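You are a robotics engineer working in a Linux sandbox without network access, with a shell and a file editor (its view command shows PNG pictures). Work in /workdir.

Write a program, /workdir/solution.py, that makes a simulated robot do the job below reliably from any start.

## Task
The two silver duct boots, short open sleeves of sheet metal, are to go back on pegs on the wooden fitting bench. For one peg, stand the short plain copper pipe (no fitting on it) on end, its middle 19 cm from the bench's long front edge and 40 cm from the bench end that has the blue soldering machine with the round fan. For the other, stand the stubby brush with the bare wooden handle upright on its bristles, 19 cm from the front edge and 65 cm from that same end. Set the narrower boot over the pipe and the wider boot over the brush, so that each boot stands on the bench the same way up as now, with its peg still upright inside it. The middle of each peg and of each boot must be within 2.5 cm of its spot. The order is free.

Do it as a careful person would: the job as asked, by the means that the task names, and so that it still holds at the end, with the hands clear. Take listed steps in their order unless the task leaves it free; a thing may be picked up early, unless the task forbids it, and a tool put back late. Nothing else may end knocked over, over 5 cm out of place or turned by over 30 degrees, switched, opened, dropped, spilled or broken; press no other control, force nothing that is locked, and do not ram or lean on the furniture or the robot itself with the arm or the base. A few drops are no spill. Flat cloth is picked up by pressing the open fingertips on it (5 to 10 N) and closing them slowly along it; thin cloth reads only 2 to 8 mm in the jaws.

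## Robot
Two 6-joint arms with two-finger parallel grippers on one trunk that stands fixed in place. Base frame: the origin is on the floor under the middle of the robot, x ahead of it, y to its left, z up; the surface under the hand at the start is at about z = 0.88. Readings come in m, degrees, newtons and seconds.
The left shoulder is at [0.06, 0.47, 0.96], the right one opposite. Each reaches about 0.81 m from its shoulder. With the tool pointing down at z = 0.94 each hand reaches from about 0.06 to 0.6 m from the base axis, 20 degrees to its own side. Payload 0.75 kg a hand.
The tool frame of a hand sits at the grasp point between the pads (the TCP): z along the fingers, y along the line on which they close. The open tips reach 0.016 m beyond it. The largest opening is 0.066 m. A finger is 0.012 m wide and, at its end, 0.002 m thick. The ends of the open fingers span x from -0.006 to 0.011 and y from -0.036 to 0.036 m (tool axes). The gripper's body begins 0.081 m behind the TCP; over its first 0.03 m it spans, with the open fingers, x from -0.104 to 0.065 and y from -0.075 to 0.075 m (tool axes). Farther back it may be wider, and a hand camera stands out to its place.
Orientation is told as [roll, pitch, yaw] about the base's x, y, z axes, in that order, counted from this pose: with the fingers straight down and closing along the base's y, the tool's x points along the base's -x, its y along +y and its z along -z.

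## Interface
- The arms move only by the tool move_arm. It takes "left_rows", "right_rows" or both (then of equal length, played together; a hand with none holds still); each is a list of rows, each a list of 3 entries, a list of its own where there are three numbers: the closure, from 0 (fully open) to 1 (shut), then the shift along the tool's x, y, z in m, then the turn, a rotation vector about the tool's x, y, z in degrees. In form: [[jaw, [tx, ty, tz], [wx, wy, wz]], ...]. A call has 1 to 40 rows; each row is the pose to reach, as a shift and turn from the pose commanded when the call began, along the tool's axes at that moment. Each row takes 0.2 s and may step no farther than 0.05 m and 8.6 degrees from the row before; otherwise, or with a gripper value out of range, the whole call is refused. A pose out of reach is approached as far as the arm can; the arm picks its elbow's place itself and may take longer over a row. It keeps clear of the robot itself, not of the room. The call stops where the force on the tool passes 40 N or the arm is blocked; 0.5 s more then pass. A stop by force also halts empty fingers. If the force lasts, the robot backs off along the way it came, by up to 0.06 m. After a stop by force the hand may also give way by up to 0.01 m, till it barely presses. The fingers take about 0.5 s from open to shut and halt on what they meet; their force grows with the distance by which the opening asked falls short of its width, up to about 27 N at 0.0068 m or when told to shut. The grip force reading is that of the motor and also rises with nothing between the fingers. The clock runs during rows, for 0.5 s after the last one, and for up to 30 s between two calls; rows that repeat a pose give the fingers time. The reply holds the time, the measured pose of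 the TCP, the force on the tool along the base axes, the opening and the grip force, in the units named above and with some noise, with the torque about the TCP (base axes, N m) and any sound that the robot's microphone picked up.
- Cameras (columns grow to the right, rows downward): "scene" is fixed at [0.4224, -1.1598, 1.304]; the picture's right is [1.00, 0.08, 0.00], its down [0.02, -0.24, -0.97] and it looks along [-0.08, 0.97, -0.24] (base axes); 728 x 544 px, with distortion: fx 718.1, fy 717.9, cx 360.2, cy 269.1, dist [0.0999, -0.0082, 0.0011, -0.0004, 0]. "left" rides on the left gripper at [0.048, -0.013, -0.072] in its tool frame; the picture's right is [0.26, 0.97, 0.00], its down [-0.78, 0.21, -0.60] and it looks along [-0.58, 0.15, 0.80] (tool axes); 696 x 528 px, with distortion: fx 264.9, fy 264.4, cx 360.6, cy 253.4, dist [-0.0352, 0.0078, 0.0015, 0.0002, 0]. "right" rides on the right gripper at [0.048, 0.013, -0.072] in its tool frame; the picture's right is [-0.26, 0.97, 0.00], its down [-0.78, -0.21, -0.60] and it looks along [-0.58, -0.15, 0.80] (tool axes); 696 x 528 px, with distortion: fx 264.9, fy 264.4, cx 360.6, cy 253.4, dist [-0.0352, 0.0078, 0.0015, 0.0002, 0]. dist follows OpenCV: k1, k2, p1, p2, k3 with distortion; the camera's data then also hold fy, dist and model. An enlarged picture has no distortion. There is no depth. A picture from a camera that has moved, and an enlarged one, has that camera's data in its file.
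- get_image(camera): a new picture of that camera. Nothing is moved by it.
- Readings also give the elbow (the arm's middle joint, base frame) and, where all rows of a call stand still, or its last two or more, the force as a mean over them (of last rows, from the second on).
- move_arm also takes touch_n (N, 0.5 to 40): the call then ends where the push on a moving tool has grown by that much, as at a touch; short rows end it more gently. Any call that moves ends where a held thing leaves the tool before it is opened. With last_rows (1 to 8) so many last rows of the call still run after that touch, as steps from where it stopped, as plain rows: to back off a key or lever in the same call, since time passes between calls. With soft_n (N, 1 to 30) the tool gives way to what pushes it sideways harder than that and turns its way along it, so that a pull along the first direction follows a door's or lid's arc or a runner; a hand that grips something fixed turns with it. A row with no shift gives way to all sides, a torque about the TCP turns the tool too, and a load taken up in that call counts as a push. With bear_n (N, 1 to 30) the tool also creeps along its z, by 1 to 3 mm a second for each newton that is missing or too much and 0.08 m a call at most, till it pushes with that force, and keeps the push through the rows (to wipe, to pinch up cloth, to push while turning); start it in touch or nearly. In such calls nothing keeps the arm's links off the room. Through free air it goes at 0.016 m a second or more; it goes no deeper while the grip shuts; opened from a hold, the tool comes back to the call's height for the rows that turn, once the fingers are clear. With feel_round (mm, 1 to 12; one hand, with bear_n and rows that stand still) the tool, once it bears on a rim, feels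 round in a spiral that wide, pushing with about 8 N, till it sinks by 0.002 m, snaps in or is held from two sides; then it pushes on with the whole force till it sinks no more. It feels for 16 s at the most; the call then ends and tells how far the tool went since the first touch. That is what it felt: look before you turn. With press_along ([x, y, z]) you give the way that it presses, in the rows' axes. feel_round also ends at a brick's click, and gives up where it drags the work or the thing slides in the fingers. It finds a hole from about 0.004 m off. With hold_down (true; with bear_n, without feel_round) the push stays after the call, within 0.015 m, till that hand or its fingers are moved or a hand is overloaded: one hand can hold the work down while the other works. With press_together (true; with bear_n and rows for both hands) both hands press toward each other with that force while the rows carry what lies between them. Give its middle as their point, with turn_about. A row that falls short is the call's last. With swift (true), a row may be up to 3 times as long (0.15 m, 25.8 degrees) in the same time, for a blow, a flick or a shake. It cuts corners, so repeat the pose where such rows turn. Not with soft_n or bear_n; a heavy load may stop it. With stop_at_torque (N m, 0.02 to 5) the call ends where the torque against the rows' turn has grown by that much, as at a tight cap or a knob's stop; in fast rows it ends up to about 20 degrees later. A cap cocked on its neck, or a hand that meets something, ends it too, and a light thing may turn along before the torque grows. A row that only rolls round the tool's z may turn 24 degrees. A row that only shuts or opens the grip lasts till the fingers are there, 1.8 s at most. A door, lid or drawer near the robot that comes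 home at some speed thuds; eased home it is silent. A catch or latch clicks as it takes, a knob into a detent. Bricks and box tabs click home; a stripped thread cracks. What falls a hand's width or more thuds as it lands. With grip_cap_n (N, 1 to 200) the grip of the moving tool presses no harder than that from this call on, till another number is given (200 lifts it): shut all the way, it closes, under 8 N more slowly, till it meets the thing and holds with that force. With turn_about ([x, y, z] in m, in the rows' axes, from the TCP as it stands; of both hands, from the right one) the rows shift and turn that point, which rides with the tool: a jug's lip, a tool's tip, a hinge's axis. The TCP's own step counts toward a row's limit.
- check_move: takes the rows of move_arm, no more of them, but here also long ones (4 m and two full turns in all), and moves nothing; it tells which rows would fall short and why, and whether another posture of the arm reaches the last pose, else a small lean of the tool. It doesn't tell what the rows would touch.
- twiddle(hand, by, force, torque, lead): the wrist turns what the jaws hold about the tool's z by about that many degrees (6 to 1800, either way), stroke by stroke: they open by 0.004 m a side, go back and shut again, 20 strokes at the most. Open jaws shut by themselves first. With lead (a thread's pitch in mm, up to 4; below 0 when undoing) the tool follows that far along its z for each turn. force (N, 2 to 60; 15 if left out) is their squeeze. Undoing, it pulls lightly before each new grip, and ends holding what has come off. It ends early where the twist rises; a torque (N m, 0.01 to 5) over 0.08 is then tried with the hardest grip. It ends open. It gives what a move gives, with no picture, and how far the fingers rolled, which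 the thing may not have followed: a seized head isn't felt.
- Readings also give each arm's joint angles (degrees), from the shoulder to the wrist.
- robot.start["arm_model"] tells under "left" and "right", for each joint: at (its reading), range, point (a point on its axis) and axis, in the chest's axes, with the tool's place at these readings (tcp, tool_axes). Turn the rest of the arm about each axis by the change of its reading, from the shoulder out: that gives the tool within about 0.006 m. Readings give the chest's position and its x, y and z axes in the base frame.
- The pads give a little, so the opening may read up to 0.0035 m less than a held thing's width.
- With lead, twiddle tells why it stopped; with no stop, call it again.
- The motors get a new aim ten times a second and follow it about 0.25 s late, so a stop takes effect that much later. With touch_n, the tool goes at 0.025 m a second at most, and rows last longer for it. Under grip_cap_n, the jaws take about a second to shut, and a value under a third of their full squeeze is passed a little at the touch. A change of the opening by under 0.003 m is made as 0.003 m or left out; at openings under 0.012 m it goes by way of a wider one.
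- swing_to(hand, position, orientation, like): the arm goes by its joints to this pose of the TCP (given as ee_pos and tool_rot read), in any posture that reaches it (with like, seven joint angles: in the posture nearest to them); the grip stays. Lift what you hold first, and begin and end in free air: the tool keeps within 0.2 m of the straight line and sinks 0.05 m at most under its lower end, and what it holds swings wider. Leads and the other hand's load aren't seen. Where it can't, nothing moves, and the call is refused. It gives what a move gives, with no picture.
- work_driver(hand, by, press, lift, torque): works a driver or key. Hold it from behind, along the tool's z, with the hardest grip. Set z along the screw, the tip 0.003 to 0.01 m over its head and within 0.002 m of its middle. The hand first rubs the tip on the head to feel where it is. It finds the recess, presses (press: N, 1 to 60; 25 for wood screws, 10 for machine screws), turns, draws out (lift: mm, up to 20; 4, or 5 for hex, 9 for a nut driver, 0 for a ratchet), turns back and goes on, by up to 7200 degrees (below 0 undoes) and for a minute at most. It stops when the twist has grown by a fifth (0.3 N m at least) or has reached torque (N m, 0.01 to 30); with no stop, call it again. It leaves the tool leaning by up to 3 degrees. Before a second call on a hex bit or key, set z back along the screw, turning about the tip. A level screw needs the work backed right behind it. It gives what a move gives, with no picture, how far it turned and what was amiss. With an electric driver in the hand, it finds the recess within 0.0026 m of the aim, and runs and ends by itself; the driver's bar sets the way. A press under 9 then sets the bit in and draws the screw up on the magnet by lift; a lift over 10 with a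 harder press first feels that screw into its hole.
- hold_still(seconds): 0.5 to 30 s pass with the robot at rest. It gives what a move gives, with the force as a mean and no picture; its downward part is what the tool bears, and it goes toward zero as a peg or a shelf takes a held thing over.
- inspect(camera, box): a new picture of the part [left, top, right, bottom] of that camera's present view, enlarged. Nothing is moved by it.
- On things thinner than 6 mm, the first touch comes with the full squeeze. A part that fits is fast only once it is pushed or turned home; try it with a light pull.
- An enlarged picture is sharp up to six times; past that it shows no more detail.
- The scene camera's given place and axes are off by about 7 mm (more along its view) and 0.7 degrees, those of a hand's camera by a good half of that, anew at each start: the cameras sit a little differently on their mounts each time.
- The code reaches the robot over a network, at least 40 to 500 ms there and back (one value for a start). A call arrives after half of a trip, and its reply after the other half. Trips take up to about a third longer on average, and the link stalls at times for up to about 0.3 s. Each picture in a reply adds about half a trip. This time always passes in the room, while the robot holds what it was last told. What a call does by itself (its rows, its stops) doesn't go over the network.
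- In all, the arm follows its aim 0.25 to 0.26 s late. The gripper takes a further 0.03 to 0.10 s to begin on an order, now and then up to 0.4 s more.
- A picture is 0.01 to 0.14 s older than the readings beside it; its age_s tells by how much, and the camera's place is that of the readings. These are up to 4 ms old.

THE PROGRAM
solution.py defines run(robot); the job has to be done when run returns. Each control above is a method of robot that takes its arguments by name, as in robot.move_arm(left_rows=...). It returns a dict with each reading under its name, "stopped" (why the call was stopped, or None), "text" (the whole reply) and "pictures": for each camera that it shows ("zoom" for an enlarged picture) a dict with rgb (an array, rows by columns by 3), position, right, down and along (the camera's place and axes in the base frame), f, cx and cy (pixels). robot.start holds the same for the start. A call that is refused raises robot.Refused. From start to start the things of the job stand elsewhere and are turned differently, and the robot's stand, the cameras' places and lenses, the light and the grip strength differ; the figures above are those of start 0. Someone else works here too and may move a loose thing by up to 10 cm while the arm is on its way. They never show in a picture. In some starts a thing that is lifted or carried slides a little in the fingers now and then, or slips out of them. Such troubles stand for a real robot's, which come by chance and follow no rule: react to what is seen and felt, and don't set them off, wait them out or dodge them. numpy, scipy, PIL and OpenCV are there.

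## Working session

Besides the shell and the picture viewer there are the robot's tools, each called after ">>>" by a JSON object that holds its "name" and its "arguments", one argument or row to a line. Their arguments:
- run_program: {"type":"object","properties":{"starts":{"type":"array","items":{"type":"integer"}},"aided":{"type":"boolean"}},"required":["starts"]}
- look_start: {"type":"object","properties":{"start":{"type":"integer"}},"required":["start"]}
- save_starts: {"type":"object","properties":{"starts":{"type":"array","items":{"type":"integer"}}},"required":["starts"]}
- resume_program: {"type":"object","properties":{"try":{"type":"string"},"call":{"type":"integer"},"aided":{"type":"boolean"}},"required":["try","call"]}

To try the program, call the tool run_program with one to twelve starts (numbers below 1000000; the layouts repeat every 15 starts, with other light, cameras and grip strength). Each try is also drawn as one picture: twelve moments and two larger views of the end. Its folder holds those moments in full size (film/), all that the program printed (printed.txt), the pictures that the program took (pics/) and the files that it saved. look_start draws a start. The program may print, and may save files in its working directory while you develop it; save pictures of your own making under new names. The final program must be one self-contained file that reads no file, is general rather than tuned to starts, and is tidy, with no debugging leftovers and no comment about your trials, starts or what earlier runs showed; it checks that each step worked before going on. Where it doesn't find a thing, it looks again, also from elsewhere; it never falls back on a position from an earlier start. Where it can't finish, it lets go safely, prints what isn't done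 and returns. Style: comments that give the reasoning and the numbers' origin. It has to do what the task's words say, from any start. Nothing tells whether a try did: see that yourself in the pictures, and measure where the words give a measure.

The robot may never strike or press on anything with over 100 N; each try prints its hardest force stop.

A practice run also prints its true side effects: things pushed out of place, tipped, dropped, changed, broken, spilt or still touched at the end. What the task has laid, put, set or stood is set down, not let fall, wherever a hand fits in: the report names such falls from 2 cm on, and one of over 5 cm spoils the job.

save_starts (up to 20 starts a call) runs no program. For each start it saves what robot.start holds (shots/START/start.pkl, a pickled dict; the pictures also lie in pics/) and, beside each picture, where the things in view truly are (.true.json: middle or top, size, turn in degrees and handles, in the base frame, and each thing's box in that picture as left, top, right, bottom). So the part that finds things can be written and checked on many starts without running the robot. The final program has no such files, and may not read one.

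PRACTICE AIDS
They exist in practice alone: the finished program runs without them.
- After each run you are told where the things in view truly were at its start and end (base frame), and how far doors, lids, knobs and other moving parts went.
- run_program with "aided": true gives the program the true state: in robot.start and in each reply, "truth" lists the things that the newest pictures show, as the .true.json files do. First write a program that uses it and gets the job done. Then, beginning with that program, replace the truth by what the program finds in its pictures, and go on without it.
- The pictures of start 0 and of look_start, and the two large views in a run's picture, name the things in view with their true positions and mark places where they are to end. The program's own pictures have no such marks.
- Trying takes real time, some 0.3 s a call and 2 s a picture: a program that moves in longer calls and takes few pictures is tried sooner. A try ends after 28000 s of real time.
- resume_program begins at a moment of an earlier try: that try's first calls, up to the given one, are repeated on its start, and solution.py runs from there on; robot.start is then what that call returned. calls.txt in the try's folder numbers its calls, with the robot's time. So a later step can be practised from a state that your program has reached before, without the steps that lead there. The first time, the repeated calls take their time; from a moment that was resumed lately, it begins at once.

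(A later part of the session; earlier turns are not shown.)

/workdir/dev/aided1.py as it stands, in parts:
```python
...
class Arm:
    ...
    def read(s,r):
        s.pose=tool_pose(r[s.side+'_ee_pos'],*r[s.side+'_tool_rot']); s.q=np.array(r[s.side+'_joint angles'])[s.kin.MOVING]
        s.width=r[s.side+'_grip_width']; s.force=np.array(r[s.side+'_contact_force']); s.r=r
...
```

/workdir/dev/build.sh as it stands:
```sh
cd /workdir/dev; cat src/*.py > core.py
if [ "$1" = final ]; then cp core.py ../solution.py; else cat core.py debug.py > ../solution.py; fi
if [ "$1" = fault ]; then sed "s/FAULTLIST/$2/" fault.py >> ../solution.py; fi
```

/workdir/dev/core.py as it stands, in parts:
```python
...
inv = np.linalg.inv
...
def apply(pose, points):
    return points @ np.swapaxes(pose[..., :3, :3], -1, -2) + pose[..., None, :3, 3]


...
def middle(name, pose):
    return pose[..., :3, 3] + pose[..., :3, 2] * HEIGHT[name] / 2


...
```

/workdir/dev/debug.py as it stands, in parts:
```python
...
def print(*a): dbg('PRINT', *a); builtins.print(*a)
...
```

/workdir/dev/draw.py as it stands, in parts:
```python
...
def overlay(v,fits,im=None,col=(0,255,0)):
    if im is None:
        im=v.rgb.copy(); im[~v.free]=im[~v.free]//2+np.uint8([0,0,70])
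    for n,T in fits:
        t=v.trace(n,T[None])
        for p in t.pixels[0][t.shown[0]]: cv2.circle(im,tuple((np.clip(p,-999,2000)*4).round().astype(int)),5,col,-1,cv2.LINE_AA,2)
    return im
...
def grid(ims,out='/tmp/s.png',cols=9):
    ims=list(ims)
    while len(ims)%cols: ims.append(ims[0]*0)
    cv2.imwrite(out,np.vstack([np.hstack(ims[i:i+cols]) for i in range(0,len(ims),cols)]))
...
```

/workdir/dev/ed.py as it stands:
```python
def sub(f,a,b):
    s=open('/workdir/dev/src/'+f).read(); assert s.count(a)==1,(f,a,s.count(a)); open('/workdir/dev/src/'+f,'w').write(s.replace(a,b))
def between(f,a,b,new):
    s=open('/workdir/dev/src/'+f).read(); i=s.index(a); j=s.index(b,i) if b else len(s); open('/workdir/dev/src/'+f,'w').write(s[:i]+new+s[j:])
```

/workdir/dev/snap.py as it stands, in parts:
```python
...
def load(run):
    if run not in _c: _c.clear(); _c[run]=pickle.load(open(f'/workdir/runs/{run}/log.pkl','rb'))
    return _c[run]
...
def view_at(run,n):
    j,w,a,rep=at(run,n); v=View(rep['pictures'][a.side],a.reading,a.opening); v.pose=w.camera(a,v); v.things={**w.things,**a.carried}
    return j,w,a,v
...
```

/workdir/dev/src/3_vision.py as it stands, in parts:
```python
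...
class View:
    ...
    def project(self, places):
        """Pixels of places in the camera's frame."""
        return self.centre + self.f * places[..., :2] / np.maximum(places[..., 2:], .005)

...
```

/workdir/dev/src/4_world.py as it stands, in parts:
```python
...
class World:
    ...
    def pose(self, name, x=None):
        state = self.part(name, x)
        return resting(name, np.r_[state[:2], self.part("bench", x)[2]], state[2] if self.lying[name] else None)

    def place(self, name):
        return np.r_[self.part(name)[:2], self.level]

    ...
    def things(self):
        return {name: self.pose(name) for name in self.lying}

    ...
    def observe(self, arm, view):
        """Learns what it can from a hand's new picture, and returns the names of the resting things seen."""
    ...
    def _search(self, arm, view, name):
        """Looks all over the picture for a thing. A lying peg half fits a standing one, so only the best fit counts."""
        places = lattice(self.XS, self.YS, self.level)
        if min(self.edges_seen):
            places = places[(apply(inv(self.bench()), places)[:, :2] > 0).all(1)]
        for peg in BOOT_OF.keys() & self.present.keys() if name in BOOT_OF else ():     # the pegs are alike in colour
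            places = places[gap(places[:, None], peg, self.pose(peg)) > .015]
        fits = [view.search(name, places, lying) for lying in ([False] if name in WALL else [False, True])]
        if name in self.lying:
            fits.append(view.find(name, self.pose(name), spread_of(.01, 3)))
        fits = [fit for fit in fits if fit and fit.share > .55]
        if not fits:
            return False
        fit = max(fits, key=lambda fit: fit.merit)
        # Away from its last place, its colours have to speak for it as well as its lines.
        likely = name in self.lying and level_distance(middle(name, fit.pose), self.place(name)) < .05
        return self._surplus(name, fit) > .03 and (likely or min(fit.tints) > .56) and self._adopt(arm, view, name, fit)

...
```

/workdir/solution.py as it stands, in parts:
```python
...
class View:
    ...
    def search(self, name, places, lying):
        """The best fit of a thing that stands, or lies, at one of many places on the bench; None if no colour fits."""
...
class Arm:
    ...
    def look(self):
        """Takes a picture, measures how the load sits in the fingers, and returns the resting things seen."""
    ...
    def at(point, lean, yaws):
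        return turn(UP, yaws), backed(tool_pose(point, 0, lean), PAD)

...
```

>>> {"name": "run_program", "arguments": {
  "starts": [100,101,102,103,104,105,106,107,108,109,110,111]
}}

```text
start 100: the program ran to its end; ended at 436 s after 198 calls; force stops 0; side effects: none; picture: runs/015_start100/film.png
truly, at the start (base frame, m): rough pipe end middle [0.355, -0.18, 0.893], turned 90.0 degrees; fitting bench top [0.33, 0.7, 0.88], turned 90.0 degrees; paste brush middle [0.324, -0.039, 0.922], turned 63.0 degrees; hundred millimetre duct collar middle [0.286, -0.323, 0.925], turned 87.0 degrees; hundred and fifty millimetre duct collar middle [0.31, 0.21, 0.925], turned 121.0 degrees; lugged cable middle [0.555, 0.138, 0.891], turned -90.0 degrees; solder reel middle [0.6, -0.46, 0.9], turned 90.0 degrees; lugged cable middle [0.6, 0.138, 0.891], turned -90.0 degrees; sleeved cable middle [0.555, 0.282, 0.891], turned -90.0 degrees; cable tray middle [0.6, 0.21, 0.89], turned -90.0 degrees; flux brush middle [0.71, -0.39, 0.92], turned 90.0 degrees; lugged cable middle [0.645, 0.138, 0.891], turned -90.0 degrees; sleeved cable middle [0.6, 0.282, 0.891], turned -90.0 degrees; forty millimetre plastic elbow middle [0.35, 0.48, 0.902], turned 90.0 degrees
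truly, at the end (base frame, m): rough pipe end middle [0.391, -0.184, 0.935], turned 55.0 degrees; paste brush middle [0.39, 0.069, 0.922], turned 92.0 degrees; hundred millimetre duct collar middle [0.38, -0.179, 0.925], turned 99.0 degrees; hundred and fifty millimetre duct collar middle [0.39, 0.072, 0.925], turned 94.0 degrees; forty millimetre plastic elbow middle [0.35, 0.48, 0.902], turned 90.0 degrees; sleeved cable middle [0.555, 0.282, 0.891], turned -90.0 degrees; solder reel middle [0.6, -0.46, 0.9], turned 90.0 degrees; sleeved cable middle [0.6, 0.282, 0.891], turned -90.0 degrees

start 101: the program ran to its end; ended at 354 s after 164 calls; force stops 0; side effects: none; picture: runs/015_start101/film.png
truly, at the start (base frame, m): rough pipe end middle [0.405, -0.18, 0.893], turned 90.0 degrees; paste brush middle [0.39, -0.102, 0.922], turned 118.0 degrees; hundred millimetre duct collar middle [0.336, -0.298, 0.925], turned -14.0 degrees; hundred and fifty millimetre duct collar middle [0.443, 0.313, 0.925], turned 143.0 degrees; lugged cable middle [0.605, 0.138, 0.891], turned -90.0 degrees; sleeved cable middle [0.605, 0.282, 0.891], turned -90.0 degrees; lugged cable middle [0.65, 0.138, 0.891], turned -90.0 degrees; cable tray middle [0.65, 0.21, 0.89], turned -90.0 degrees; forty millimetre plastic elbow middle [0.4, 0.48, 0.902], turned 90.0 degrees; sleeved cable middle [0.65, 0.282, 0.891], turned -90.0 degrees; lugged cable middle [0.695, 0.138, 0.891], turned -90.0 degrees; sleeved cable middle [0.695, 0.282, 0.891], turned -90.0 degrees
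truly, at the end (base frame, m): rough pipe end middle [0.439, -0.176, 0.935], turned 81.0 degrees; paste brush middle [0.441, 0.073, 0.922], turned 119.0 degrees; hundred millimetre duct collar middle [0.44, -0.179, 0.925], turned -22.0 degrees; hundred and fifty millimetre duct collar middle [0.442, 0.073, 0.925], turned 144.0 degrees; sleeved cable middle [0.605, 0.282, 0.891], turned -90.0 degrees; solder reel middle [0.65, -0.46, 0.9], turned 90.0 degrees; press joint middle [0.581, 0.65, 0.898], turned -89.0 degrees
Trouble: the copper pipe slipped out of the fingers

start 102: the program ran to its end; ended at 315 s after 150 calls; force stops 0; side effects: none; picture: runs/015_start102/film.png
truly, at the start (base frame, m): rough pipe end middle [0.355, -0.18, 0.893], turned 90.0 degrees; paste brush middle [0.291, -0.073, 0.922], turned -178.0 degrees; hundred millimetre duct collar middle [0.429, -0.407, 0.925], turned 59.0 degrees; hundred and fifty millimetre duct collar middle [0.304, 0.205, 0.925], turned -27.0 degrees; lugged cable middle [0.555, 0.138, 0.891], turned -90.0 degrees; lugged cable middle [0.6, 0.138, 0.891], turned -90.0 degrees; cable tray middle [0.6, 0.21, 0.89], turned -90.0 degrees; sleeved cable middle [0.555, 0.282, 0.891], turned -90.0 degrees; lugged cable middle [0.645, 0.138, 0.891], turned -90.0 degrees; sleeved cable middle [0.6, 0.282, 0.891], turned -90.0 degrees
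truly, at the end (base frame, m): rough pipe end middle [0.39, -0.176, 0.935], turned 60.0 degrees; paste brush middle [0.391, 0.071, 0.922], turned -179.0 degrees; hundred millimetre duct collar middle [0.394, -0.183, 0.925], turned 97.0 degrees; hundred and fifty millimetre duct collar middle [0.391, 0.07, 0.925], turned -52.0 degrees; sleeved cable middle [0.555, 0.282, 0.891], turned -90.0 degrees; solder reel middle [0.6, -0.46, 0.9], turned 90.0 degrees; sleeved cable middle [0.6, 0.282, 0.891], turned -90.0 degrees
Trouble: the narrower boot is not where it was

start 103: the program ran to its end; ended at 390 s after 187 calls; force stops 0; side effects: none; picture: runs/015_start103/film.png
truly, at the start (base frame, m): rough pipe end middle [0.405, -0.18, 0.893], turned 90.0 degrees; fitting bench top [0.38, 0.7, 0.88], turned 90.0 degrees; paste brush middle [0.359, -0.063, 0.922], turned 85.0 degrees; hundred millimetre duct collar middle [0.438, -0.375, 0.925], turned -22.0 degrees; hundred and fifty millimetre duct collar middle [0.351, 0.301, 0.925], turned 127.0 degrees; lugged cable middle [0.605, 0.138, 0.891], turned -90.0 degrees; lugged cable middle [0.65, 0.138, 0.891], turned -90.0 degrees; sleeved cable middle [0.605, 0.282, 0.891], turned -90.0 degrees; cable tray middle [0.65, 0.21, 0.89], turned -90.0 degrees; lugged cable middle [0.695, 0.138, 0.891], turned -90.0 degrees
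truly, at the end (base frame, m): rough pipe end middle [0.44, -0.178, 0.935], turned 45.0 degrees; fitting bench top [0.38, 0.7, 0.88], turned 90.0 degrees; paste brush middle [0.441, 0.071, 0.922], turned 85.0 degrees; hundred millimetre duct collar middle [0.44, -0.187, 0.925], turned -8.0 degrees; hundred and fifty millimetre duct collar middle [0.443, 0.071, 0.925], turned 60.0 degrees; forty millimetre plastic elbow middle [0.4, 0.48, 0.902], turned 90.0 degrees; sleeved cable middle [0.605, 0.282, 0.891], turned -90.0 degrees; solder reel middle [0.65, -0.46, 0.9], turned 90.0 degrees; press joint middle [0.581, 0.65, 0.898], turned -89.0 degrees
truly, parts that move: spark button slides from 0 (shut) to 4 (open) mm: -0 at the start, -0 to -0 on the way, -0 at the end; extractor switch turns from 0 (shut) to 90 (open) degrees: 0 at the start, 0 to 0 on the way, 0 at the end
Trouble: the copper pipe is not where it was

start 104: the program ran to its end; ended at 309 s after 146 calls; force stops 0; side effects: none; picture: runs/015_start104/film.png
truly, at the start (base frame, m): rough pipe end middle [0.355, -0.18, 0.893], turned 90.0 degrees; paste brush middle [0.293, -0.05, 0.922], turned -156.0 degrees; hundred millimetre duct collar middle [0.405, -0.312, 0.925], turned -61.0 degrees; hundred and fifty millimetre duct collar middle [0.334, 0.282, 0.925], turned 124.0 degrees; lugged cable middle [0.555, 0.138, 0.891], turned -90.0 degrees; lugged cable middle [0.6, 0.138, 0.891], turned -90.0 degrees; sleeved cable middle [0.555, 0.282, 0.891], turned -90.0 degrees; cable tray middle [0.6, 0.21, 0.89], turned -90.0 degrees; solder reel middle [0.6, -0.46, 0.9], turned 90.0 degrees; lugged cable middle [0.645, 0.138, 0.891], turned -90.0 degrees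; sleeved cable middle [0.6, 0.282, 0.891], turned -90.0 degrees; forty millimetre plastic elbow middle [0.35, 0.48, 0.902], turned 90.0 degrees; flux brush middle [0.71, -0.39, 0.92], turned 90.0 degrees
truly, at the end (base frame, m): rough pipe end middle [0.393, -0.178, 0.935], turned -89.0 degrees; paste brush middle [0.385, 0.07, 0.922], turned -126.0 degrees; hundred millimetre duct collar middle [0.384, -0.173, 0.925], turned -42.0 degrees; hundred and fifty millimetre duct collar middle [0.387, 0.07, 0.925], turned 109.0 degrees; forty millimetre plastic elbow middle [0.35, 0.48, 0.902], turned 90.0 degrees; sleeved cable middle [0.555, 0.282, 0.891], turned -90.0 degrees; solder reel middle [0.6, -0.46, 0.9], turned 90.0 degrees; sleeved cable middle [0.6, 0.282, 0.891], turned -90.0 degrees
Trouble: the wider boot is not where it was

start 105: the program ran to its end; ended at 290 s after 145 calls; force stops 0; side effects: none; picture: runs/015_start105/film.png
truly, at the start (base frame, m): rough pipe end middle [0.405, -0.18, 0.893], turned 90.0 degrees; paste brush middle [0.338, -0.098, 0.922], turned 1.0 degrees; hundred millimetre duct collar middle [0.489, -0.27, 0.925], turned 87.0 degrees; hundred and fifty millimetre duct collar middle [0.417, 0.247, 0.925], turned 121.0 degrees; lugged cable middle [0.605, 0.138, 0.891], turned -90.0 degrees; lugged cable middle [0.65, 0.138, 0.891], turned -90.0 degrees; sleeved cable middle [0.605, 0.282, 0.891], turned -90.0 degrees; cable tray middle [0.65, 0.21, 0.89], turned -90.0 degrees; forty millimetre plastic elbow middle [0.4, 0.48, 0.902], turned 90.0 degrees
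truly, at the end (base frame, m): rough pipe end middle [0.442, -0.179, 0.935], turned -136.0 degrees; paste brush middle [0.445, 0.069, 0.922], turned 31.0 degrees; hundred millimetre duct collar middle [0.444, -0.188, 0.925], turned 97.0 degrees; hundred and fifty millimetre duct collar middle [0.442, 0.071, 0.925], turned 128.0 degrees; sleeved cable middle [0.605, 0.282, 0.891], turned -90.0 degrees; solder reel middle [0.65, -0.46, 0.9], turned 90.0 degrees; press joint middle [0.581, 0.65, 0.898], turned -89.0 degrees
truly, parts that move: spark button slides from 0 (shut) to 4 (open) mm: -0 at the start, -0 to -0 on the way, -0 at the end; hearth gas knob turns from 0 (shut) to 180 (open) degrees: 0 at the start, 0 to 0 on the way, 0 at the end

start 106: the program ran to its end; ended at 346 s after 162 calls; force stops 0; side effects: none; picture: runs/015_start106/film.png
truly, at the start (base frame, m): rough pipe end middle [0.355, -0.18, 0.893], turned 90.0 degrees; paste brush middle [0.29, -0.058, 0.922], turned -100.0 degrees; hundred millimetre duct collar middle [0.336, -0.368, 0.925], turned -64.0 degrees; hundred and fifty millimetre duct collar middle [0.309, 0.31, 0.925], turned 174.0 degrees; lugged cable middle [0.555, 0.138, 0.891], turned -90.0 degrees; lugged cable middle [0.6, 0.138, 0.891], turned -90.0 degrees; sleeved cable middle [0.555, 0.282, 0.891], turned -90.0 degrees; cable tray middle [0.6, 0.21, 0.89], turned -90.0 degrees; lugged cable middle [0.645, 0.138, 0.891], turned -90.0 degrees; sleeved cable middle [0.6, 0.282, 0.891], turned -90.0 degrees; forty millimetre plastic elbow middle [0.35, 0.48, 0.902], turned 90.0 degrees
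truly, at the end (base frame, m): 
Trouble: the copper pipe is not where it was
Trouble: the wider boot slipped out of the fingers

start 107: the program ran to its end; ended at 287 s after 145 calls; force stops 0; side effects: none; picture: runs/015_start107/film.png
truly, at the start (base frame, m): rough pipe end middle [0.355, -0.18, 0.893], turned 90.0 degrees; fitting bench top [0.33, 0.7, 0.88], turned 90.0 degrees; paste brush middle [0.284, -0.074, 0.922], turned 108.0 degrees; hundred millimetre duct collar middle [0.308, -0.389, 0.925], turned 31.0 degrees; hundred and fifty millimetre duct collar middle [0.307, 0.238, 0.925], turned -99.0 degrees; lugged cable middle [0.555, 0.138, 0.891], turned -90.0 degrees; lugged cable middle [0.6, 0.138, 0.891], turned -90.0 degrees; sleeved cable middle [0.555, 0.282, 0.891], turned -90.0 degrees; cable tray middle [0.6, 0.21, 0.89], turned -90.0 degrees; lugged cable middle [0.645, 0.138, 0.891], turned -90.0 degrees; sleeved cable middle [0.6, 0.282, 0.891], turned -90.0 degrees; forty millimetre plastic elbow middle [0.35, 0.48, 0.902], turned 90.0 degrees
truly, at the end (base frame, m): rough pipe end middle [0.393, -0.178, 0.935], turned 59.0 degrees; fitting bench top [0.33, 0.7, 0.88], turned 90.0 degrees; paste brush middle [0.39, 0.07, 0.922], turned 152.0 degrees; hundred millimetre duct collar middle [0.388, -0.178, 0.925], turned 74.0 degrees; hundred and fifty millimetre duct collar middle [0.39, 0.069, 0.925], turned -114.0 degrees; forty millimetre plastic elbow middle [0.35, 0.48, 0.902], turned 90.0 degrees; sleeved cable middle [0.555, 0.282, 0.891], turned -90.0 degrees; solder reel middle [0.6, -0.46, 0.9], turned 90.0 degrees; sleeved cable middle [0.6, 0.282, 0.891], turned -90.0 degrees
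Trouble: the wider boot cannot be made out from close by

start 108: the program ran to its end; ended at 330 s after 161 calls; force stops 0; side effects: none; picture: runs/015_start108/film.png
truly, at the start (base frame, m): rough pipe end middle [0.405, -0.18, 0.893], turned 90.0 degrees; paste brush middle [0.382, -0.116, 0.922], turned -106.0 degrees; hundred millimetre duct collar middle [0.489, -0.385, 0.925], turned -141.0 degrees; hundred and fifty millimetre duct collar middle [0.38, 0.194, 0.925], turned 8.0 degrees; lugged cable middle [0.605, 0.138, 0.891], turned -90.0 degrees; lugged cable middle [0.65, 0.138, 0.891], turned -90.0 degrees; sleeved cable middle [0.605, 0.282, 0.891], turned -90.0 degrees; cable tray middle [0.65, 0.21, 0.89], turned -90.0 degrees
truly, at the end (base frame, m): rough pipe end middle [0.441, -0.177, 0.935], turned -32.0 degrees; paste brush middle [0.438, 0.068, 0.922], turned -92.0 degrees; hundred millimetre duct collar middle [0.442, -0.187, 0.925], turned -121.0 degrees; hundred and fifty millimetre duct collar middle [0.445, 0.065, 0.925], turned 36.0 degrees; forty millimetre plastic elbow middle [0.4, 0.48, 0.902], turned 90.0 degrees; sleeved cable middle [0.605, 0.282, 0.891], turned -90.0 degrees; solder reel middle [0.65, -0.46, 0.9], turned 90.0 degrees
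truly, parts that move: spark button slides from 0 (shut) to 4 (open) mm: -0 at the start, -0 to -0 on the way, -0 at the end
Trouble: the copper pipe slipped out of the fingers

start 109: the program ran to its end; ended at 265 s after 146 calls; force stops 0; side effects: none; picture: runs/015_start109/film.png
truly, at the start (base frame, m): rough pipe end middle [0.355, -0.18, 0.893], turned 90.0 degrees; fitting bench top [0.33, 0.7, 0.88], turned 90.0 degrees; paste brush middle [0.33, -0.053, 0.922], turned 90.0 degrees; hundred millimetre duct collar middle [0.299, -0.311, 0.925], turned 46.0 degrees; hundred and fifty millimetre duct collar middle [0.304, 0.293, 0.925], turned -28.0 degrees; lugged cable middle [0.555, 0.138, 0.891], turned -90.0 degrees; lugged cable middle [0.6, 0.138, 0.891], turned -90.0 degrees; cable tray middle [0.6, 0.21, 0.89], turned -90.0 degrees; sleeved cable middle [0.555, 0.282, 0.891], turned -90.0 degrees; lugged cable middle [0.645, 0.138, 0.891], turned -90.0 degrees; sleeved cable middle [0.6, 0.282, 0.891], turned -90.0 degrees
truly, at the end (base frame, m): rough pipe end middle [0.393, -0.177, 0.935], turned 61.0 degrees; fitting bench top [0.33, 0.7, 0.88], turned 90.0 degrees; paste brush middle [0.394, 0.069, 0.922], turned 105.0 degrees; hundred millimetre duct collar middle [0.386, -0.176, 0.925], turned 74.0 degrees; hundred and fifty millimetre duct collar middle [0.393, 0.071, 0.925], turned -82.0 degrees; forty millimetre plastic elbow middle [0.35, 0.48, 0.902], turned 90.0 degrees; sleeved cable middle [0.555, 0.282, 0.891], turned -90.0 degrees; solder reel middle [0.6, -0.46, 0.9], turned 90.0 degrees; press joint middle [0.531, 0.65, 0.898], turned -89.0 degrees; sleeved cable middle [0.6, 0.282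, 0.891], turned -90.0 degrees
Trouble: the wider boot is not where it was

start 110: the program ran to its end; ended at 337 s after 150 calls; force stops 0; side effects: none; picture: runs/015_start110/film.png
truly, at the start (base frame, m): rough pipe end middle [0.405, -0.18, 0.893], turned 90.0 degrees; fitting bench top [0.38, 0.7, 0.88], turned 90.0 degrees; paste brush middle [0.389, -0.13, 0.922], turned 8.0 degrees; hundred millimetre duct collar middle [0.365, -0.366, 0.925], turned 26.0 degrees; hundred and fifty millimetre duct collar middle [0.387, 0.255, 0.925], turned 178.0 degrees; lugged cable middle [0.605, 0.138, 0.891], turned -90.0 degrees; lugged cable middle [0.65, 0.138, 0.891], turned -90.0 degrees; sleeved cable middle [0.605, 0.282, 0.891], turned -90.0 degrees; cable tray middle [0.65, 0.21, 0.89], turned -90.0 degrees; forty millimetre plastic elbow middle [0.4, 0.48, 0.902], turned 90.0 degrees
truly, at the end (base frame, m): rough pipe end middle [0.439, -0.178, 0.935], turned 49.0 degrees; paste brush middle [0.439, 0.073, 0.922], turned 68.0 degrees; hundred millimetre duct collar middle [0.441, -0.186, 0.925], turned 37.0 degrees; hundred and fifty millimetre duct collar middle [0.438, 0.073, 0.925], turned 128.0 degrees; forty millimetre plastic elbow middle [0.4, 0.48, 0.902], turned 90.0 degrees; sleeved cable middle [0.605, 0.282, 0.891], turned -90.0 degrees; solder reel middle [0.65, -0.46, 0.9], turned 90.0 degrees; press joint middle [0.581, 0.65, 0.898], turned -89.0 degrees
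truly, parts that move: spark button slides from 0 (shut) to 4 (open) mm: -0 at the start, -0 to -0 on the way, -0 at the end
Trouble: the copper pipe is not where it was

start 111: the program ran to its end; ended at 307 s after 155 calls; force stops 0; side effects: none; picture: runs/015_start111/film.png
truly, at the start (base frame, m): rough pipe end middle [0.355, -0.13, 0.893], turned 90.0 degrees; paste brush middle [0.291, -0.053, 0.922], turned 74.0 degrees; hundred millimetre duct collar middle [0.256, -0.253, 0.925], turned -16.0 degrees; hundred and fifty millimetre duct collar middle [0.352, 0.266, 0.925], turned 123.0 degrees; lugged cable middle [0.555, 0.188, 0.891], turned -90.0 degrees; lugged cable middle [0.6, 0.188, 0.891], turned -90.0 degrees; cable tray middle [0.6, 0.26, 0.89], turned -90.0 degrees; sleeved cable middle [0.555, 0.332, 0.891], turned -90.0 degrees; solder reel middle [0.6, -0.41, 0.9], turned 90.0 degrees; lugged cable middle [0.645, 0.188, 0.891], turned -90.0 degrees; sleeved cable middle [0.6, 0.332, 0.891], turned -90.0 degrees
truly, at the end (base frame, m): rough pipe end middle [0.39, -0.13, 0.935], turned 45.0 degrees; paste brush middle [0.393, 0.118, 0.922], turned 74.0 degrees; hundred millimetre duct collar middle [0.388, -0.124, 0.925], turned -23.0 degrees; hundred and fifty millimetre duct collar middle [0.391, 0.12, 0.925], turned 112.0 degrees; forty millimetre plastic elbow middle [0.35, 0.53, 0.902], turned 90.0 degrees; sleeved cable middle [0.555, 0.332, 0.891], turned -90.0 degrees; solder reel middle [0.6, -0.41, 0.9], turned 90.0 degrees; sleeved cable middle [0.6, 0.332, 0.891], turned -90.0 degrees; lugged cable middle [0.555, 0.188, 0.891], turned -90.0 degrees; cable tray middle [0.6, 0.26,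 0.89], turned -90.0 degrees; sleeved cable middle [0.645, 0.332, 0.891], turned -90.0 degrees; press joint middle [0.531, 0.7, 0.898], turned -89.0 degrees
Trouble: the wider boot is not where it was
```

```bash
cd /workdir/dev; ls ../runs | tail -3; grep "PLAN\|PRINT" ../runs/015_start106/out.txt | cut -c1-160; grep " look " ../runs/015_start106/out.txt | tail -3 | cut -c1-300; echo; grep -n "PRINT" ../runs/015_start107/out.txt; for s in 100 101 102 103 104 105 107 108 109 110 111; do echo -n "$s: "; grep PLAN ../runs/015_start$s/out.txt | awk '{printf "%s ", $6}'; echo; done
```

```text
015_start109
015_start110
015_start111
  38.6 #14 PLAN brush -> brush [388.  71. 880.] 24 cost 0.3 left open 0.066 q [68. 36. 59. -2. 70.  8.] lean 15
  87.0 #42 PLAN pipe -> pipe [ 387. -179.  879.] 24 cost 0.9 right open 0.066 q [37. 32. 78. 15. 90. 34.] lean 25
 104.4 #48 PRINT Trouble: the copper pipe is not where it was
 112.7 #52 PLAN pipe -> pipe [ 387. -179.  879.] 24 cost 1.2 right open 0.066 q [  57.   19.  100.  -27.   49. -110.] lean 25
 178.0 #81 PLAN narrow -> narrow [ 386. -177.  879.] 24 cost 1.5 right open 0.03 q [ 11.  -9. 120.   0.  69.  -4.] lean 0
 233.0 #112 PLAN wide -> wide [388.  72. 879.] 24 cost 0.3 left open 0.03 q [ 19. -12. 122.   0.  69.   4.] lean 0
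 255.1 #122 PRINT Trouble: the wider boot slipped out of the fingers
 257.2 #124 PLAN wide -> wide [388.  72. 879.] 24 cost 0.3 left open 0.03 q [ 41. -12. 122.   0.  69.  -4.] lean 0
 313.9 #155  look l edges [7, 10] bench [ 199.  -578.8  878.7    2.5] | cam [ 296.  124. 1203.] brush [390.   71.2]  | narrow [ 389.3 -183.9]  | wide [387.1  70.9]  |
 326.6 #158  look r edges [7, 11] bench [ 199.2 -579.1  878.7    2.5] | cam [ 345. -184. 1206.] brush [390.2  72. ]  | narrow [ 389.1 -184. ]  | pipe [ 384.1 -176.9]  | wide [386.8  71.3]  |
 337.6 #161  look l edges [7, 11] bench [ 199.2 -579.1  878.7    2.5] | cam [ 293.  122. 1198.] brush [389.9  71.2]  | narrow [ 389.2 -184.2]  | wide [387.1  70.8]  |

190: 184.6 #100 PRINT Trouble: the wider boot cannot be made out from close by
100: brush pipe pipe brush narrow wide 
101: brush pipe pipe narrow wide 
102: brush pipe narrow narrow wide 
103: brush pipe brush pipe narrow wide 
104: brush pipe narrow wide wide 
105: brush pipe narrow wide 
107: brush pipe narrow wide wide 
108: brush pipe pipe narrow wide 
109: brush pipe narrow wide wide 
110: brush pipe narrow wide narrow 
111: brush pipe narrow wide wide 
```

View /workdir/runs/015_start106/film.png

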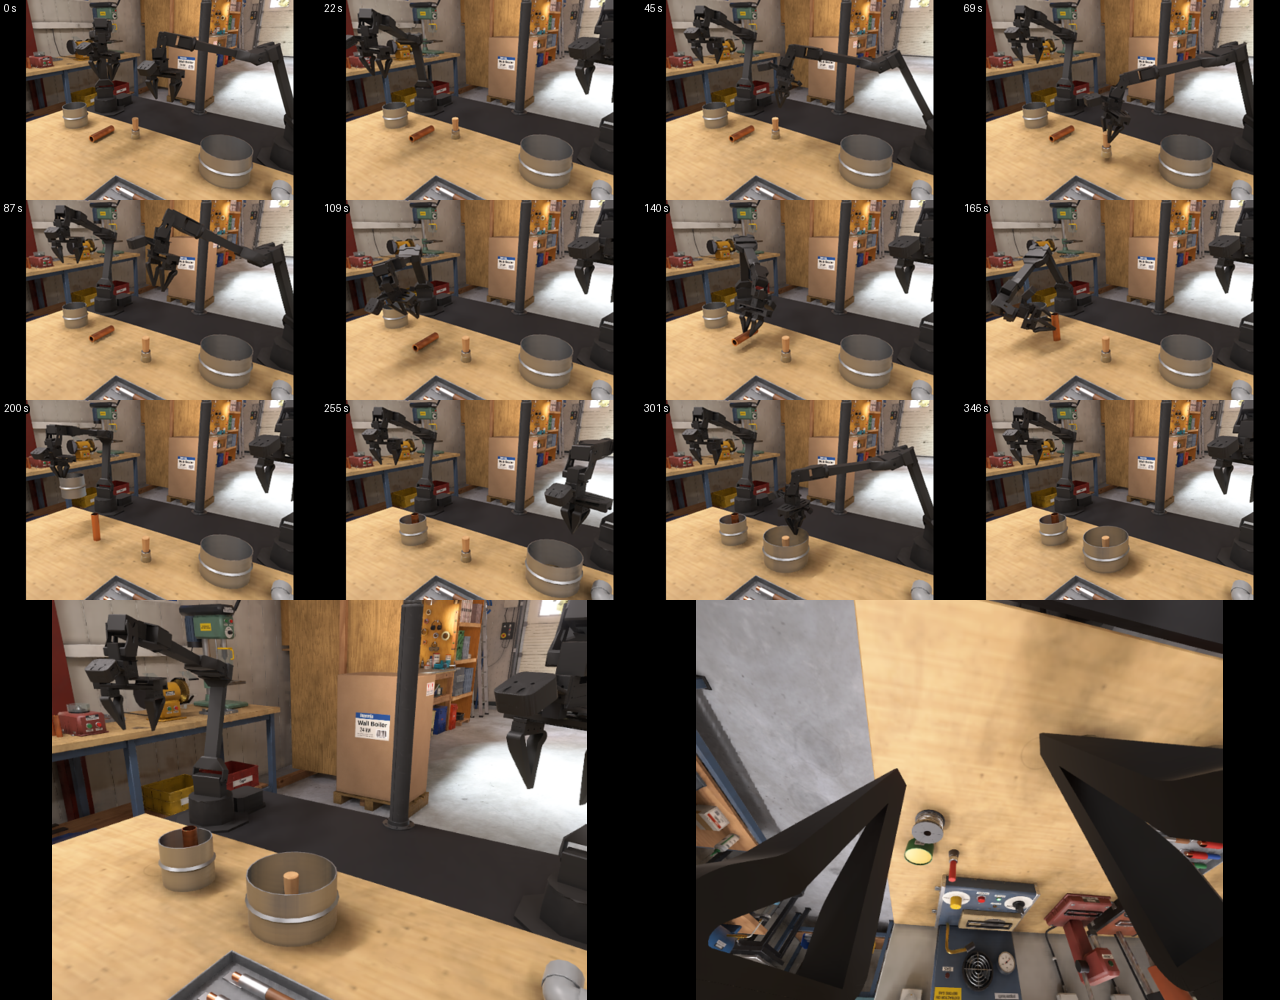

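```bash
cd /workdir/dev; for s in 100 110; do echo == $s; grep "PLAN\|PRINT\| look \|down at" ../runs/015_start$s/out.txt | sed 's/edges.*cam//' | cut -c1-190 | sed -n '6,$p' | head -48; done; echo == 107; sed -n 178,204p ../runs/015_start107/out.txt | grep -v " mv " | sed 's/edges.*cam//' | cut -c1-170
```

```text
== 100
  36.3 #12 PLAN brush -> brush [388.  61. 880.] 24 cost 0.3 left open 0.066 q [63. 36. 58. -1. 70.  4.] lean 15
  42.2 #14  look l  [ 274.   30. 1097.] brush [321.3 -42.7]  | pipeL [ 351.3 -180.6]  |
  45.9 #16  look l  [ 280.   23. 1044.] brush [321.4 -42. ]  | pipeL [ 351.3 -180.4]  |
  56.5 #22  look l  [ 290.   15. 1042.] HELD brush  tilt 1.3
  62.4 #25  look l  [ 332.   91. 1043.] HELD brush  tilt 0.6
  67.4 #28  look l  [ 332.   89. 1013.] HELD brush  tilt 2.3
  79.4 #35    down at [ 0.5 -1.   1.6] lead [-0.1  1.   0.8 -0.1 -0.8  0.1] F [4.7, -7.5, 7.3]
  79.4 #36  look l  [328.  90. 998.] HELD brush  tilt 0.6
  89.6 #41  look l  [ 260.   96. 1192.] brush [391.7  57.4]  | pipeL [ 352.2 -181.2]  | wide [308.9 208.2]  |
  89.6 #41 PLAN pipe -> pipe [ 387. -188.  879.] 24 cost 0.9 right open 0.066 q [36. 31. 79. 15. 90. 34.] lean 25
 104.0 #44  look r  [ 401. -183. 1073.] narrow [ 282.7 -324.8]  | pipeL [ 353.6 -180.3]  |
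 108.8 #47  look r  [ 376. -180. 1023.] pipeL [ 354. -180.]  |
 119.4 #53  look r  [ 358. -179. 1015.] HELD pipe  tilt 90.5
 128.6 #56  look r  [ 307. -142.  982.] HELD pipe  tilt 1.8
 132.1 #58  look r  [ 309. -145.  954.] HELD pipe  tilt 0.3
 142.5 #64    down at [ 0.3 -1.  -2.2] lead [ 0.1  1.4  0.5 -0.3 -0.5  1.1] F [-1.6, 0.0, 10.5]
 142.5 #65  look r  [ 309. -145.  935.] HELD pipe  tilt 1.0
 155.0 #70  look r  [ 338. -192. 1218.] brush [392.2  58.5]  | narrow [ 283.4 -323.3]  | pipe [ 387.7 -194.6]  |
 155.0 #70 PLAN pipe -> pipe [ 388. -183.  879.] 24 cost 0.0 right open 0.066 q [40. 15. 87.  0. 78. -5.] lean 0
 161.7 #72  look r  [ 355. -229. 1140.] pipe [ 388.  -194.6]  |
 166.4 #74  look r  [ 233. -327. 1213.] narrow [ 283.6 -322.3]  |
 173.3 #77  look r  [ 353. -228. 1088.] pipe [ 387.9 -194.3]  |
 184.1 #83  look r  [ 355. -227. 1083.] HELD pipe  tilt 0.4
 189.7 #87  look r  [ 354. -217. 1089.] HELD pipe  tilt 0.2
 193.0 #89  look r  [ 355. -219. 1059.] HELD pipe  tilt 1.1
 200.3 #93    down at [ 1.  -0.1 -2.7] lead [ 0.1 -0.5  1.2 -0.1 -1.2  0.1] F [10.5, 8.3, 2.4]
 200.3 #94  look r  [ 354. -219. 1043.] HELD pipe  tilt 0.8
 211.0 #99  look r  [ 340. -186. 1219.] brush [392.3  58.9]  | narrow [ 283.4 -321.7]  | pipe [ 386.9 -182.9]  |
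 211.0 #99 PLAN brush -> brush [389.  70. 879.] 24 cost 0.2 left open 0.066 q [52. 25. 77. -2. 63.  7.] lean 15
 222.8 #102  look l  [ 324.  124. 1102.] brush [392.5  59.3]  |
 227.5 #104  look l  [ 260.  207. 1206.] brush [392.5  59.2]  | wide [308.7 209.8]  |
 234.5 #107  look l  [ 335.  113. 1045.] brush [392.2  59.6]  |
 245.0 #113  look l  [ 347.  105. 1040.] HELD brush  tilt 2.8
 249.2 #116  look l  [ 339.  114. 1044.] HELD brush  tilt 2.7
 255.4 #120  look l  [ 343.  113. 1015.] HELD brush  tilt 0.9
 262.8 #124    down at [ 0.6 -0.2  2.6] lead [ 0.1 -0.2  1.3  0.1 -1.4 -0.1] F [8.1, -10.7, 10.6]
 262.8 #125  look l  [ 343.  112. 1003.] HELD brush  tilt 0.7
 273.7 #130  look l  [ 296.  124. 1204.] brush [389.7  68.3]  | narrow [ 283.1 -321.4]  | wide [308.5 210.3]  |
 273.7 #130 PLAN narrow -> narrow [ 387. -181.  879.] 24 cost 1.7 right open 0.03 q [ 44. -15. 125.   0.  69.  -1.] lean 0
 285.2 #133  look r  [ 212. -322. 1133.] narrow [ 284.2 -321.1]  | pipe [ 388.  -182.5]  |
 288.6 #135  look r  [ 215. -320. 1076.] narrow [ 285.1 -320.8]  | pipe [ 388.6 -182. ]  |
 300.8 #141  look r  [ 217. -321. 1165.] HELD narrow  tilt 5.4
 306.9 #144  look r  [ 327. -205. 1158.] pipe [ 388.8 -181.2]  | HELD narrow  tilt 0.7
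 311.1 #146  look r  [ 328. -206. 1091.] pipe [ 388.6 -181.7]  | HELD narrow  tilt 0.9
 315.3 #148  look r  [ 326. -207. 1038.] pipe [ 388.7 -181.6]  | HELD narrow  tilt 0.3
 326.1 #154    down at [ 0.9  0.9 -1.5] lead [-0.1  1.   1.4  0.1 -1.5 -0. ] F [3.5, 4.9, 20.0]
 326.1 #155  look r  [ 327. -207. 1020.] pipe [ 388.5 -181.1]  | HELD narrow  tilt 0.7
 338.6 #160  look r  [ 330. -180. 1222.] brush [390.1  69.8]  | narrow [ 379.7 -174.7]  | pipe [ 389.  -180.3]  |
== 110
  34.0 #12 PLAN brush -> brush [435.  71. 878.] 24 cost 0.9 left open 0.066 q [62. 44. 53. -2. 43.  3.] lean 40
  39.4 #14  look l  [ 306.    1. 1050.] brush [ 384.5 -131.3]  | pipeL [ 400.4 -181.4]  |
  42.7 #16  look l  [ 325.  -31. 1004.] brush [ 384.6 -131.8]  | pipeL [ 400.2 -181.7]  |
  51.5 #22  look l  [ 341.  -56. 1009.] pipeL [ 399.9 -181.6]  | HELD brush  tilt 0.6
  58.0 #25  look l  [ 346.   73. 1012.] HELD brush  tilt 1.1
  61.8 #28  look l  [349.  73. 981.] HELD brush  tilt 0.7
  67.7 #32    down at [1.6 0.7 1. ] lead [ 0.1  0.9  1.  -0.6 -0.8  0.9] F [1.0, -2.2, 9.4]
  67.7 #33  look l  [348.  73. 968.] HELD brush  tilt 0.3
  77.1 #38  look l  [ 304.  107. 1198.] brush [435.8  67.7]  | pipeL [ 398.9 -180.6]  | wide [382.4 252.5]  |
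  77.1 #38 PLAN pipe -> pipe [ 434. -179.  878.] 24 cost 1.3 right open 0.066 q [  51.   12.  111.  -28.   44. -112.] lean 25
  94.7 #41  look r  [ 349. -184. 1071.] pipeL [ 399.4 -180.6]  |
 106.3 #44  look r  [ 313. -365. 1207.] narrow [ 359.5 -365.8]  | pipeL [ 399.3 -180.3]  |
 119.7 #48  look r  [ 374. -180. 1024.] pipeL [ 399.4 -180.4]  |
 128.1 #54  look r  [ 397. -183. 1010.] HELD pipe  tilt 89.4
 136.4 #57  look r  [ 500. -245.  982.] brush [436.4  68.4]  | HELD pipe  tilt 1.1
 139.3 #59  look r  [ 500. -247.  952.] brush [436.6  68.7]  | HELD pipe  tilt 1.3
 146.6 #64    down at [-0.4 -0.6 -1.7] lead [ 0.1  0.4  0.8 -0.3 -0.7 -0.8] F [7.1, 0.9, 6.8]
 146.6 #65  look r  [ 499. -246.  939.] brush [436.7  68.8]  | HELD pipe  tilt 0.5
 161.6 #70  look r  [ 353. -179. 1210.] brush [436.1  69.6]  | narrow [ 360.1 -366.4]  | pipe [ 433.2 -179. ]  |
 161.6 #70 PLAN narrow -> narrow [ 434. -179.  878.] 24 cost 1.7 right open 0.03 q [ 10.  -4. 115.   0.  70.  -5.] lean 0
 167.7 #72  look r  [ 323. -430. 1133.] narrow [ 360.3 -366.3]  |
 171.4 #75  look r  [ 326. -427. 1074.] narrow [ 360.5 -366.3]  |
 181.7 #81  look r  [ 325. -427. 1159.] HELD narrow  tilt 1.0
 187.1 #84  look r  [ 410. -241. 1159.] pipe [ 433.9 -179.1]  | HELD narrow  tilt 0.7
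 191.9 #87  look r  [ 411. -243. 1095.] pipe [ 433.8 -179.1]  | HELD narrow  tilt 0.5
 196.4 #90  look r  [ 409. -244. 1041.] pipe [ 433.8 -179.2]  | HELD narrow  tilt 0.2
 204.9 #96    down at [-0.   0.9 -1.5] lead [-0.1  1.   1.2  0.1 -1.2 -0. ] F [7.1, 4.6, 19.9]
 204.9 #97  look r  [ 408. -243. 1024.] pipe [ 433.8 -179.2]  | HELD narrow  tilt 0.8
 213.8 #102  look r  [ 356. -187. 1216.] brush [436.1  70.2]  | narrow [ 436.9 -186.7]  | pipe [ 433.3 -179.9]  |
 213.8 #102 PLAN wide -> wide [436.  70. 878.] 24 cost 0.3 left open 0.03 q [ 44.   4. 105.   0.  71. -16.] lean 0
 223.8 #105  look l  [ 295.  259. 1132.] brush [436.1  70.9]  | narrow [ 436.7 -187. ]  | wide [383.5 254.7]  |
 226.9 #107  look l  [ 294.  258. 1075.] brush [436.3  71. ]  | narrow [ 436.5 -187.2]  | wide [383.9 254.6]  |
 237.5 #113  look l  [ 298.  257. 1137.] HELD wide  tilt 1.2
 243.6 #116  look l  [ 394.  134. 1139.] brush [436.4  71.4]  | HELD wide  tilt 4.3
 249.0 #120  look l  [ 387.  130. 1105.] brush [436.4  71.3]  | HELD wide  tilt 0.1
 252.6 #122  look l  [ 386.  131. 1053.] brush [436.3  71.3]  | HELD wide  tilt 0.5
 260.4 #127    down at [-0.   0.4  3. ] lead [-0.1  0.9  1.   0.1 -1.2 -0. ] F [10.3, -12.9, 15.9]
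 260.4 #128  look l  [ 386.  133. 1039.] brush [436.2  71.3]  | HELD wide  tilt 1.0
 272.9 #133  look l  [ 305.  105. 1193.] brush [436.1  72.6]  | narrow [ 436.8 -187.5]  | wide [435.1  72.4]  |
 284.9 #136  look r  [ 357. -189. 1207.] brush [435.9  72.5]  | narrow [ 436.5 -186.2]  | pipe [ 414.1 -209.2]  | wide [434.5  72.4]  |
 295.9 #139  look l  [ 301.  105. 1189.] brush [436.1  72.8]  | narrow [ 436.8 -186.9]  | wide [435.2  72.6]  |
 295.9 #139 PLAN pipe -> narrow [ 531. -294.  878.] 24 cost 0.8 right open 0.03 q [ 46.  23.  79. -12.  68.  49.] lean 15
 310.0 #142  look r  [ 344. -137. 1110.] narrow [ 436.7 -186.9]  | pipe [ 435.4 -180.4]  | wide [434.8  72.7]  |
 310.0 #142 PRINT Trouble: the copper pipe is not where it was
 313.3 #144  look r  [ 357. -185. 1202.] brush [436.1  72.8]  | narrow [ 436.7 -186.6]  | pipe [ 433.4 -179.3]  | wide [434.6  72.7]  |
 316.9 #146  look r  [ 360. -188. 1206.] brush [436.1  72.7]  | narrow [ 436.9 -186.3]  | pipe [ 434.  -179.5]  | wide [434.5  72.8]  |
 328.1 #149  look l  [ 302.  107. 1183.] brush [436.1  72.7]  | narrow [ 437. -187.]  | wide [435.2  72.6]  |
== 107
 173.2 #95       fit pipe n=265 m-0.06 q0.16 s0.79 t0.59/0.59 tilt90 [ 410. -187.  890.]
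 173.2 #95       fit pipe n=1 m0.38 q0.60 s0.99 t0.81/0.81 tilt2 [ 388. -178.  952.]
 173.2 #95  look r  [ 336. -179. 1219.] brush [390.   69.2]  | narrow [ 387.2 -178.3]  | pipe [ 390.8 -179. ]  |
 173.2 #95 PLAN wide -> wide [390.  70. 878.] 24 cost 0.3 left open 0.03 q [ 30.  -2. 113.   0.  70.   0.] lean 0
 173.2 #95 STEP park
 182.3 #98       fit wide n=1 m0.28 q0.58 s0.53 t0.85/0.85 tilt1 [307. 239. 924.]
 182.3 #98  look l  [ 301.  329. 1131.] wide [306.5 238.7]  |
 184.6 #100       fit wide n=1 m-0.13 q0.12 s0.40 t0.24/0.24 tilt1 [307. 231. 925.]
 184.6 #100  look l  [ 301.  326. 1075.]
 184.6 #100 PRINT Trouble: the wider boot cannot be made out from close by
 184.6 #100 STEP recover
 188.6 #102 STEP survey
 190.9 #104       fit brush n=1 m0.03 q0.23 s0.89 t0.70/0.68 tilt1 [393.  67. 918.]
 190.9 #104       fit wide n=1200 m0.36 q0.59 s0.88 t0.89/0.89 tilt1 [325. 173. 922.]
 190.9 #104       fit wide n=1 m-0.25 q0.10 s0.98 t0.19/0.19 tilt1 [314. 229. 933.]
 190.9 #104       fit brush n=249 m0.04 q0.25 s0.75 t0.72/0.68 tilt0 [394.  65. 914.]
 190.9 #104       fit brush n=240 m0.05 q0.36 s0.15 t0.55/0.55 tilt95 [364.  76. 879.]
 190.9 #104       fit brush n=1 m0.04 q0.25 s0.74 t0.72/0.68 tilt1 [393.  66. 917.]
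 190.9 #104  look l  [ 256.  239. 1210.] wide [324.6 172.9]  | MISSING brush
 198.4 #106       fit wide n=1 m0.29 q0.57 s0.59 t0.86/0.86 tilt1 [324. 172. 923.]
```

```bash
cd /workdir/dev; grep "#136 \|#142 " ../runs/015_start110/out.txt | sed 's/edges.*cam//' | cut -c1-170; cat > t3.py <<'E'
from snap import *
j,w,a,v=view_at('015_start110',136); w.observe(a,v)
c=v.project(apply(inv(v.pose),middle('narrow',w.pose('narrow'))[None]))[0].astype(int); y0,x0=np.clip(c[1]-90,0,348),np.clip(c[0]-90,0,516)
cr=lambda im: cv2.resize(im[y0:y0+180,x0:x0+180],None,fx=3,fy=3)[...,::-1].copy()
grid([cr(v.rgb),cr(overlay(v,list(w.things.items())))],'/tmp/s.png',2); print(w.place('pipe'))
E
python3 t3.py
```

```text
 284.9 #136       fit wide n=1 m0.26 q0.60 s0.43 t0.83/0.83 tilt1 [433.  72. 923.]
 284.9 #136       fit brush n=1 m0.21 q0.45 s0.74 t0.89/0.80 tilt1 [437.  76. 917.]
 284.9 #136       fit narrow n=1200 m0.43 q0.63 s0.99 t0.91/0.91 tilt0 [ 437. -186.  920.]
 284.9 #136       fit narrow n=1 m0.43 q0.63 s0.99 t0.91/0.91 tilt0 [ 437. -186.  920.]
 284.9 #136       fit pipe n=109 m0.36 q0.57 s0.99 t0.55/0.55 tilt5 [ 414. -209.  934.]
 284.9 #136       fit pipe n=334 m0.01 q0.25 s0.54 t0.50/0.50 tilt90 [ 462. -199.  897.]
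 284.9 #136       fit pipe n=1 m0.34 q0.54 s0.99 t0.92/0.92 tilt1 [ 435. -179.  928.]
 284.9 #136  look r  [ 357. -189. 1207.] brush [435.9  72.5]  | narrow [ 436.5 -186.2]  | pipe [ 414.1 -209.2]  | wide [434.5  72.4]  |
 284.9 #136 STEP survey
 284.9 #136 STEP park
 310.0 #142       fit narrow n=1 m0.41 q0.64 s0.85 t0.90/0.90 tilt0 [ 437. -187.  922.]
 310.0 #142       fit wide n=1 m0.23 q0.58 s0.36 t0.81/0.81 tilt0 [434.  73. 923.]
 310.0 #142       fit pipe n=1 m0.19 q0.47 s0.90 t0.91/0.91 tilt1 [ 434. -180.  935.]
 310.0 #142       gate rejects _see_thing
 310.0 #142  look r  [ 344. -137. 1110.] narrow [ 436.7 -186.9]  | pipe [ 435.4 -180.4]  | wide [434.8  72.7]  |
 310.0 #142 PRINT Trouble: the copper pipe is not where it was
 310.0 #142 STEP recover
 310.0 #142 STEP survey
[ 0.41 -0.21  0.88]
```

View /tmp/s.png

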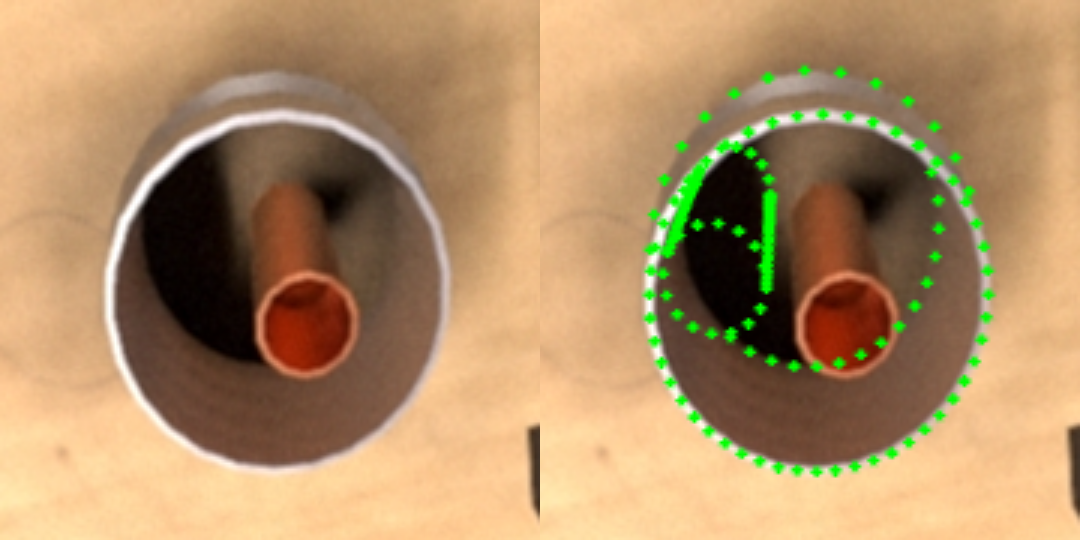

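```bash
cd /workdir/dev; python3 - <<'E'
from ed import *
sub('4_world.py','''        fit = max(fits, key=lambda fit: fit.merit)
''','''        fit = max(fits, key=lambda fit: fit.merit + .3 * min(fit.tints))      # a shadow has lines too, but no colour
''')
E
sh build.sh; python3 t3.py; cat > t4.py <<'E'
import os; os.environ['OMP_NUM_THREADS']=os.environ['OPENBLAS_NUM_THREADS']='1'
from snap import *
import sys, re, multiprocessing as mp
cv2.setNumThreads(1)
def work(run):
    start,LOG,SNAP=load(run); txt=open(f'/workdir/runs/{run}/out.txt').read().split('\n'); N=0
    for k,s in SNAP.items():
        if k<13 or not s['missing']&{'pipe','brush'}: continue
        j,w,a,rep=at(run,k+1); seen=a.look(); line=next(l for l in txt if f'#{k+1}  look' in l); N+=1
        for name in s['missing']:
            m=re.search(name+r'(L?) \[([^\]]*)\]',line)
            if bool(m)!=(name in seen) or m and (np.linalg.norm(np.array(m.group(2).split(),float)-w.place(name)[:2]*1000)>4 or bool(m.group(1))!=w.lying[name]):
                print(run,k+1,name,'was',m and m.group(0),'now',name in seen and (w.place(name)*1000,w.lying[name]),flush=True)
    return N
with mp.Pool(2) as p: print(sum(p.map(work,sorted(r.split('/')[-1] for r in glob.glob('/workdir/runs/015*')),1)))
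E
timeout 550 python3 t4.py; sh build.sh final; awk 'length>120' ../solution.py; grep -n "open(\|pickle\|dbg\|truth" ../solution.py; wc -l ../solution.py
```

```text
[ 0.43 -0.18  0.88]
015_start110 136 pipe was pipe [ 414.1 -209.2] now (array([ 433.15, -179.02,  878.37]), False)
84
1331 ../solution.py
```

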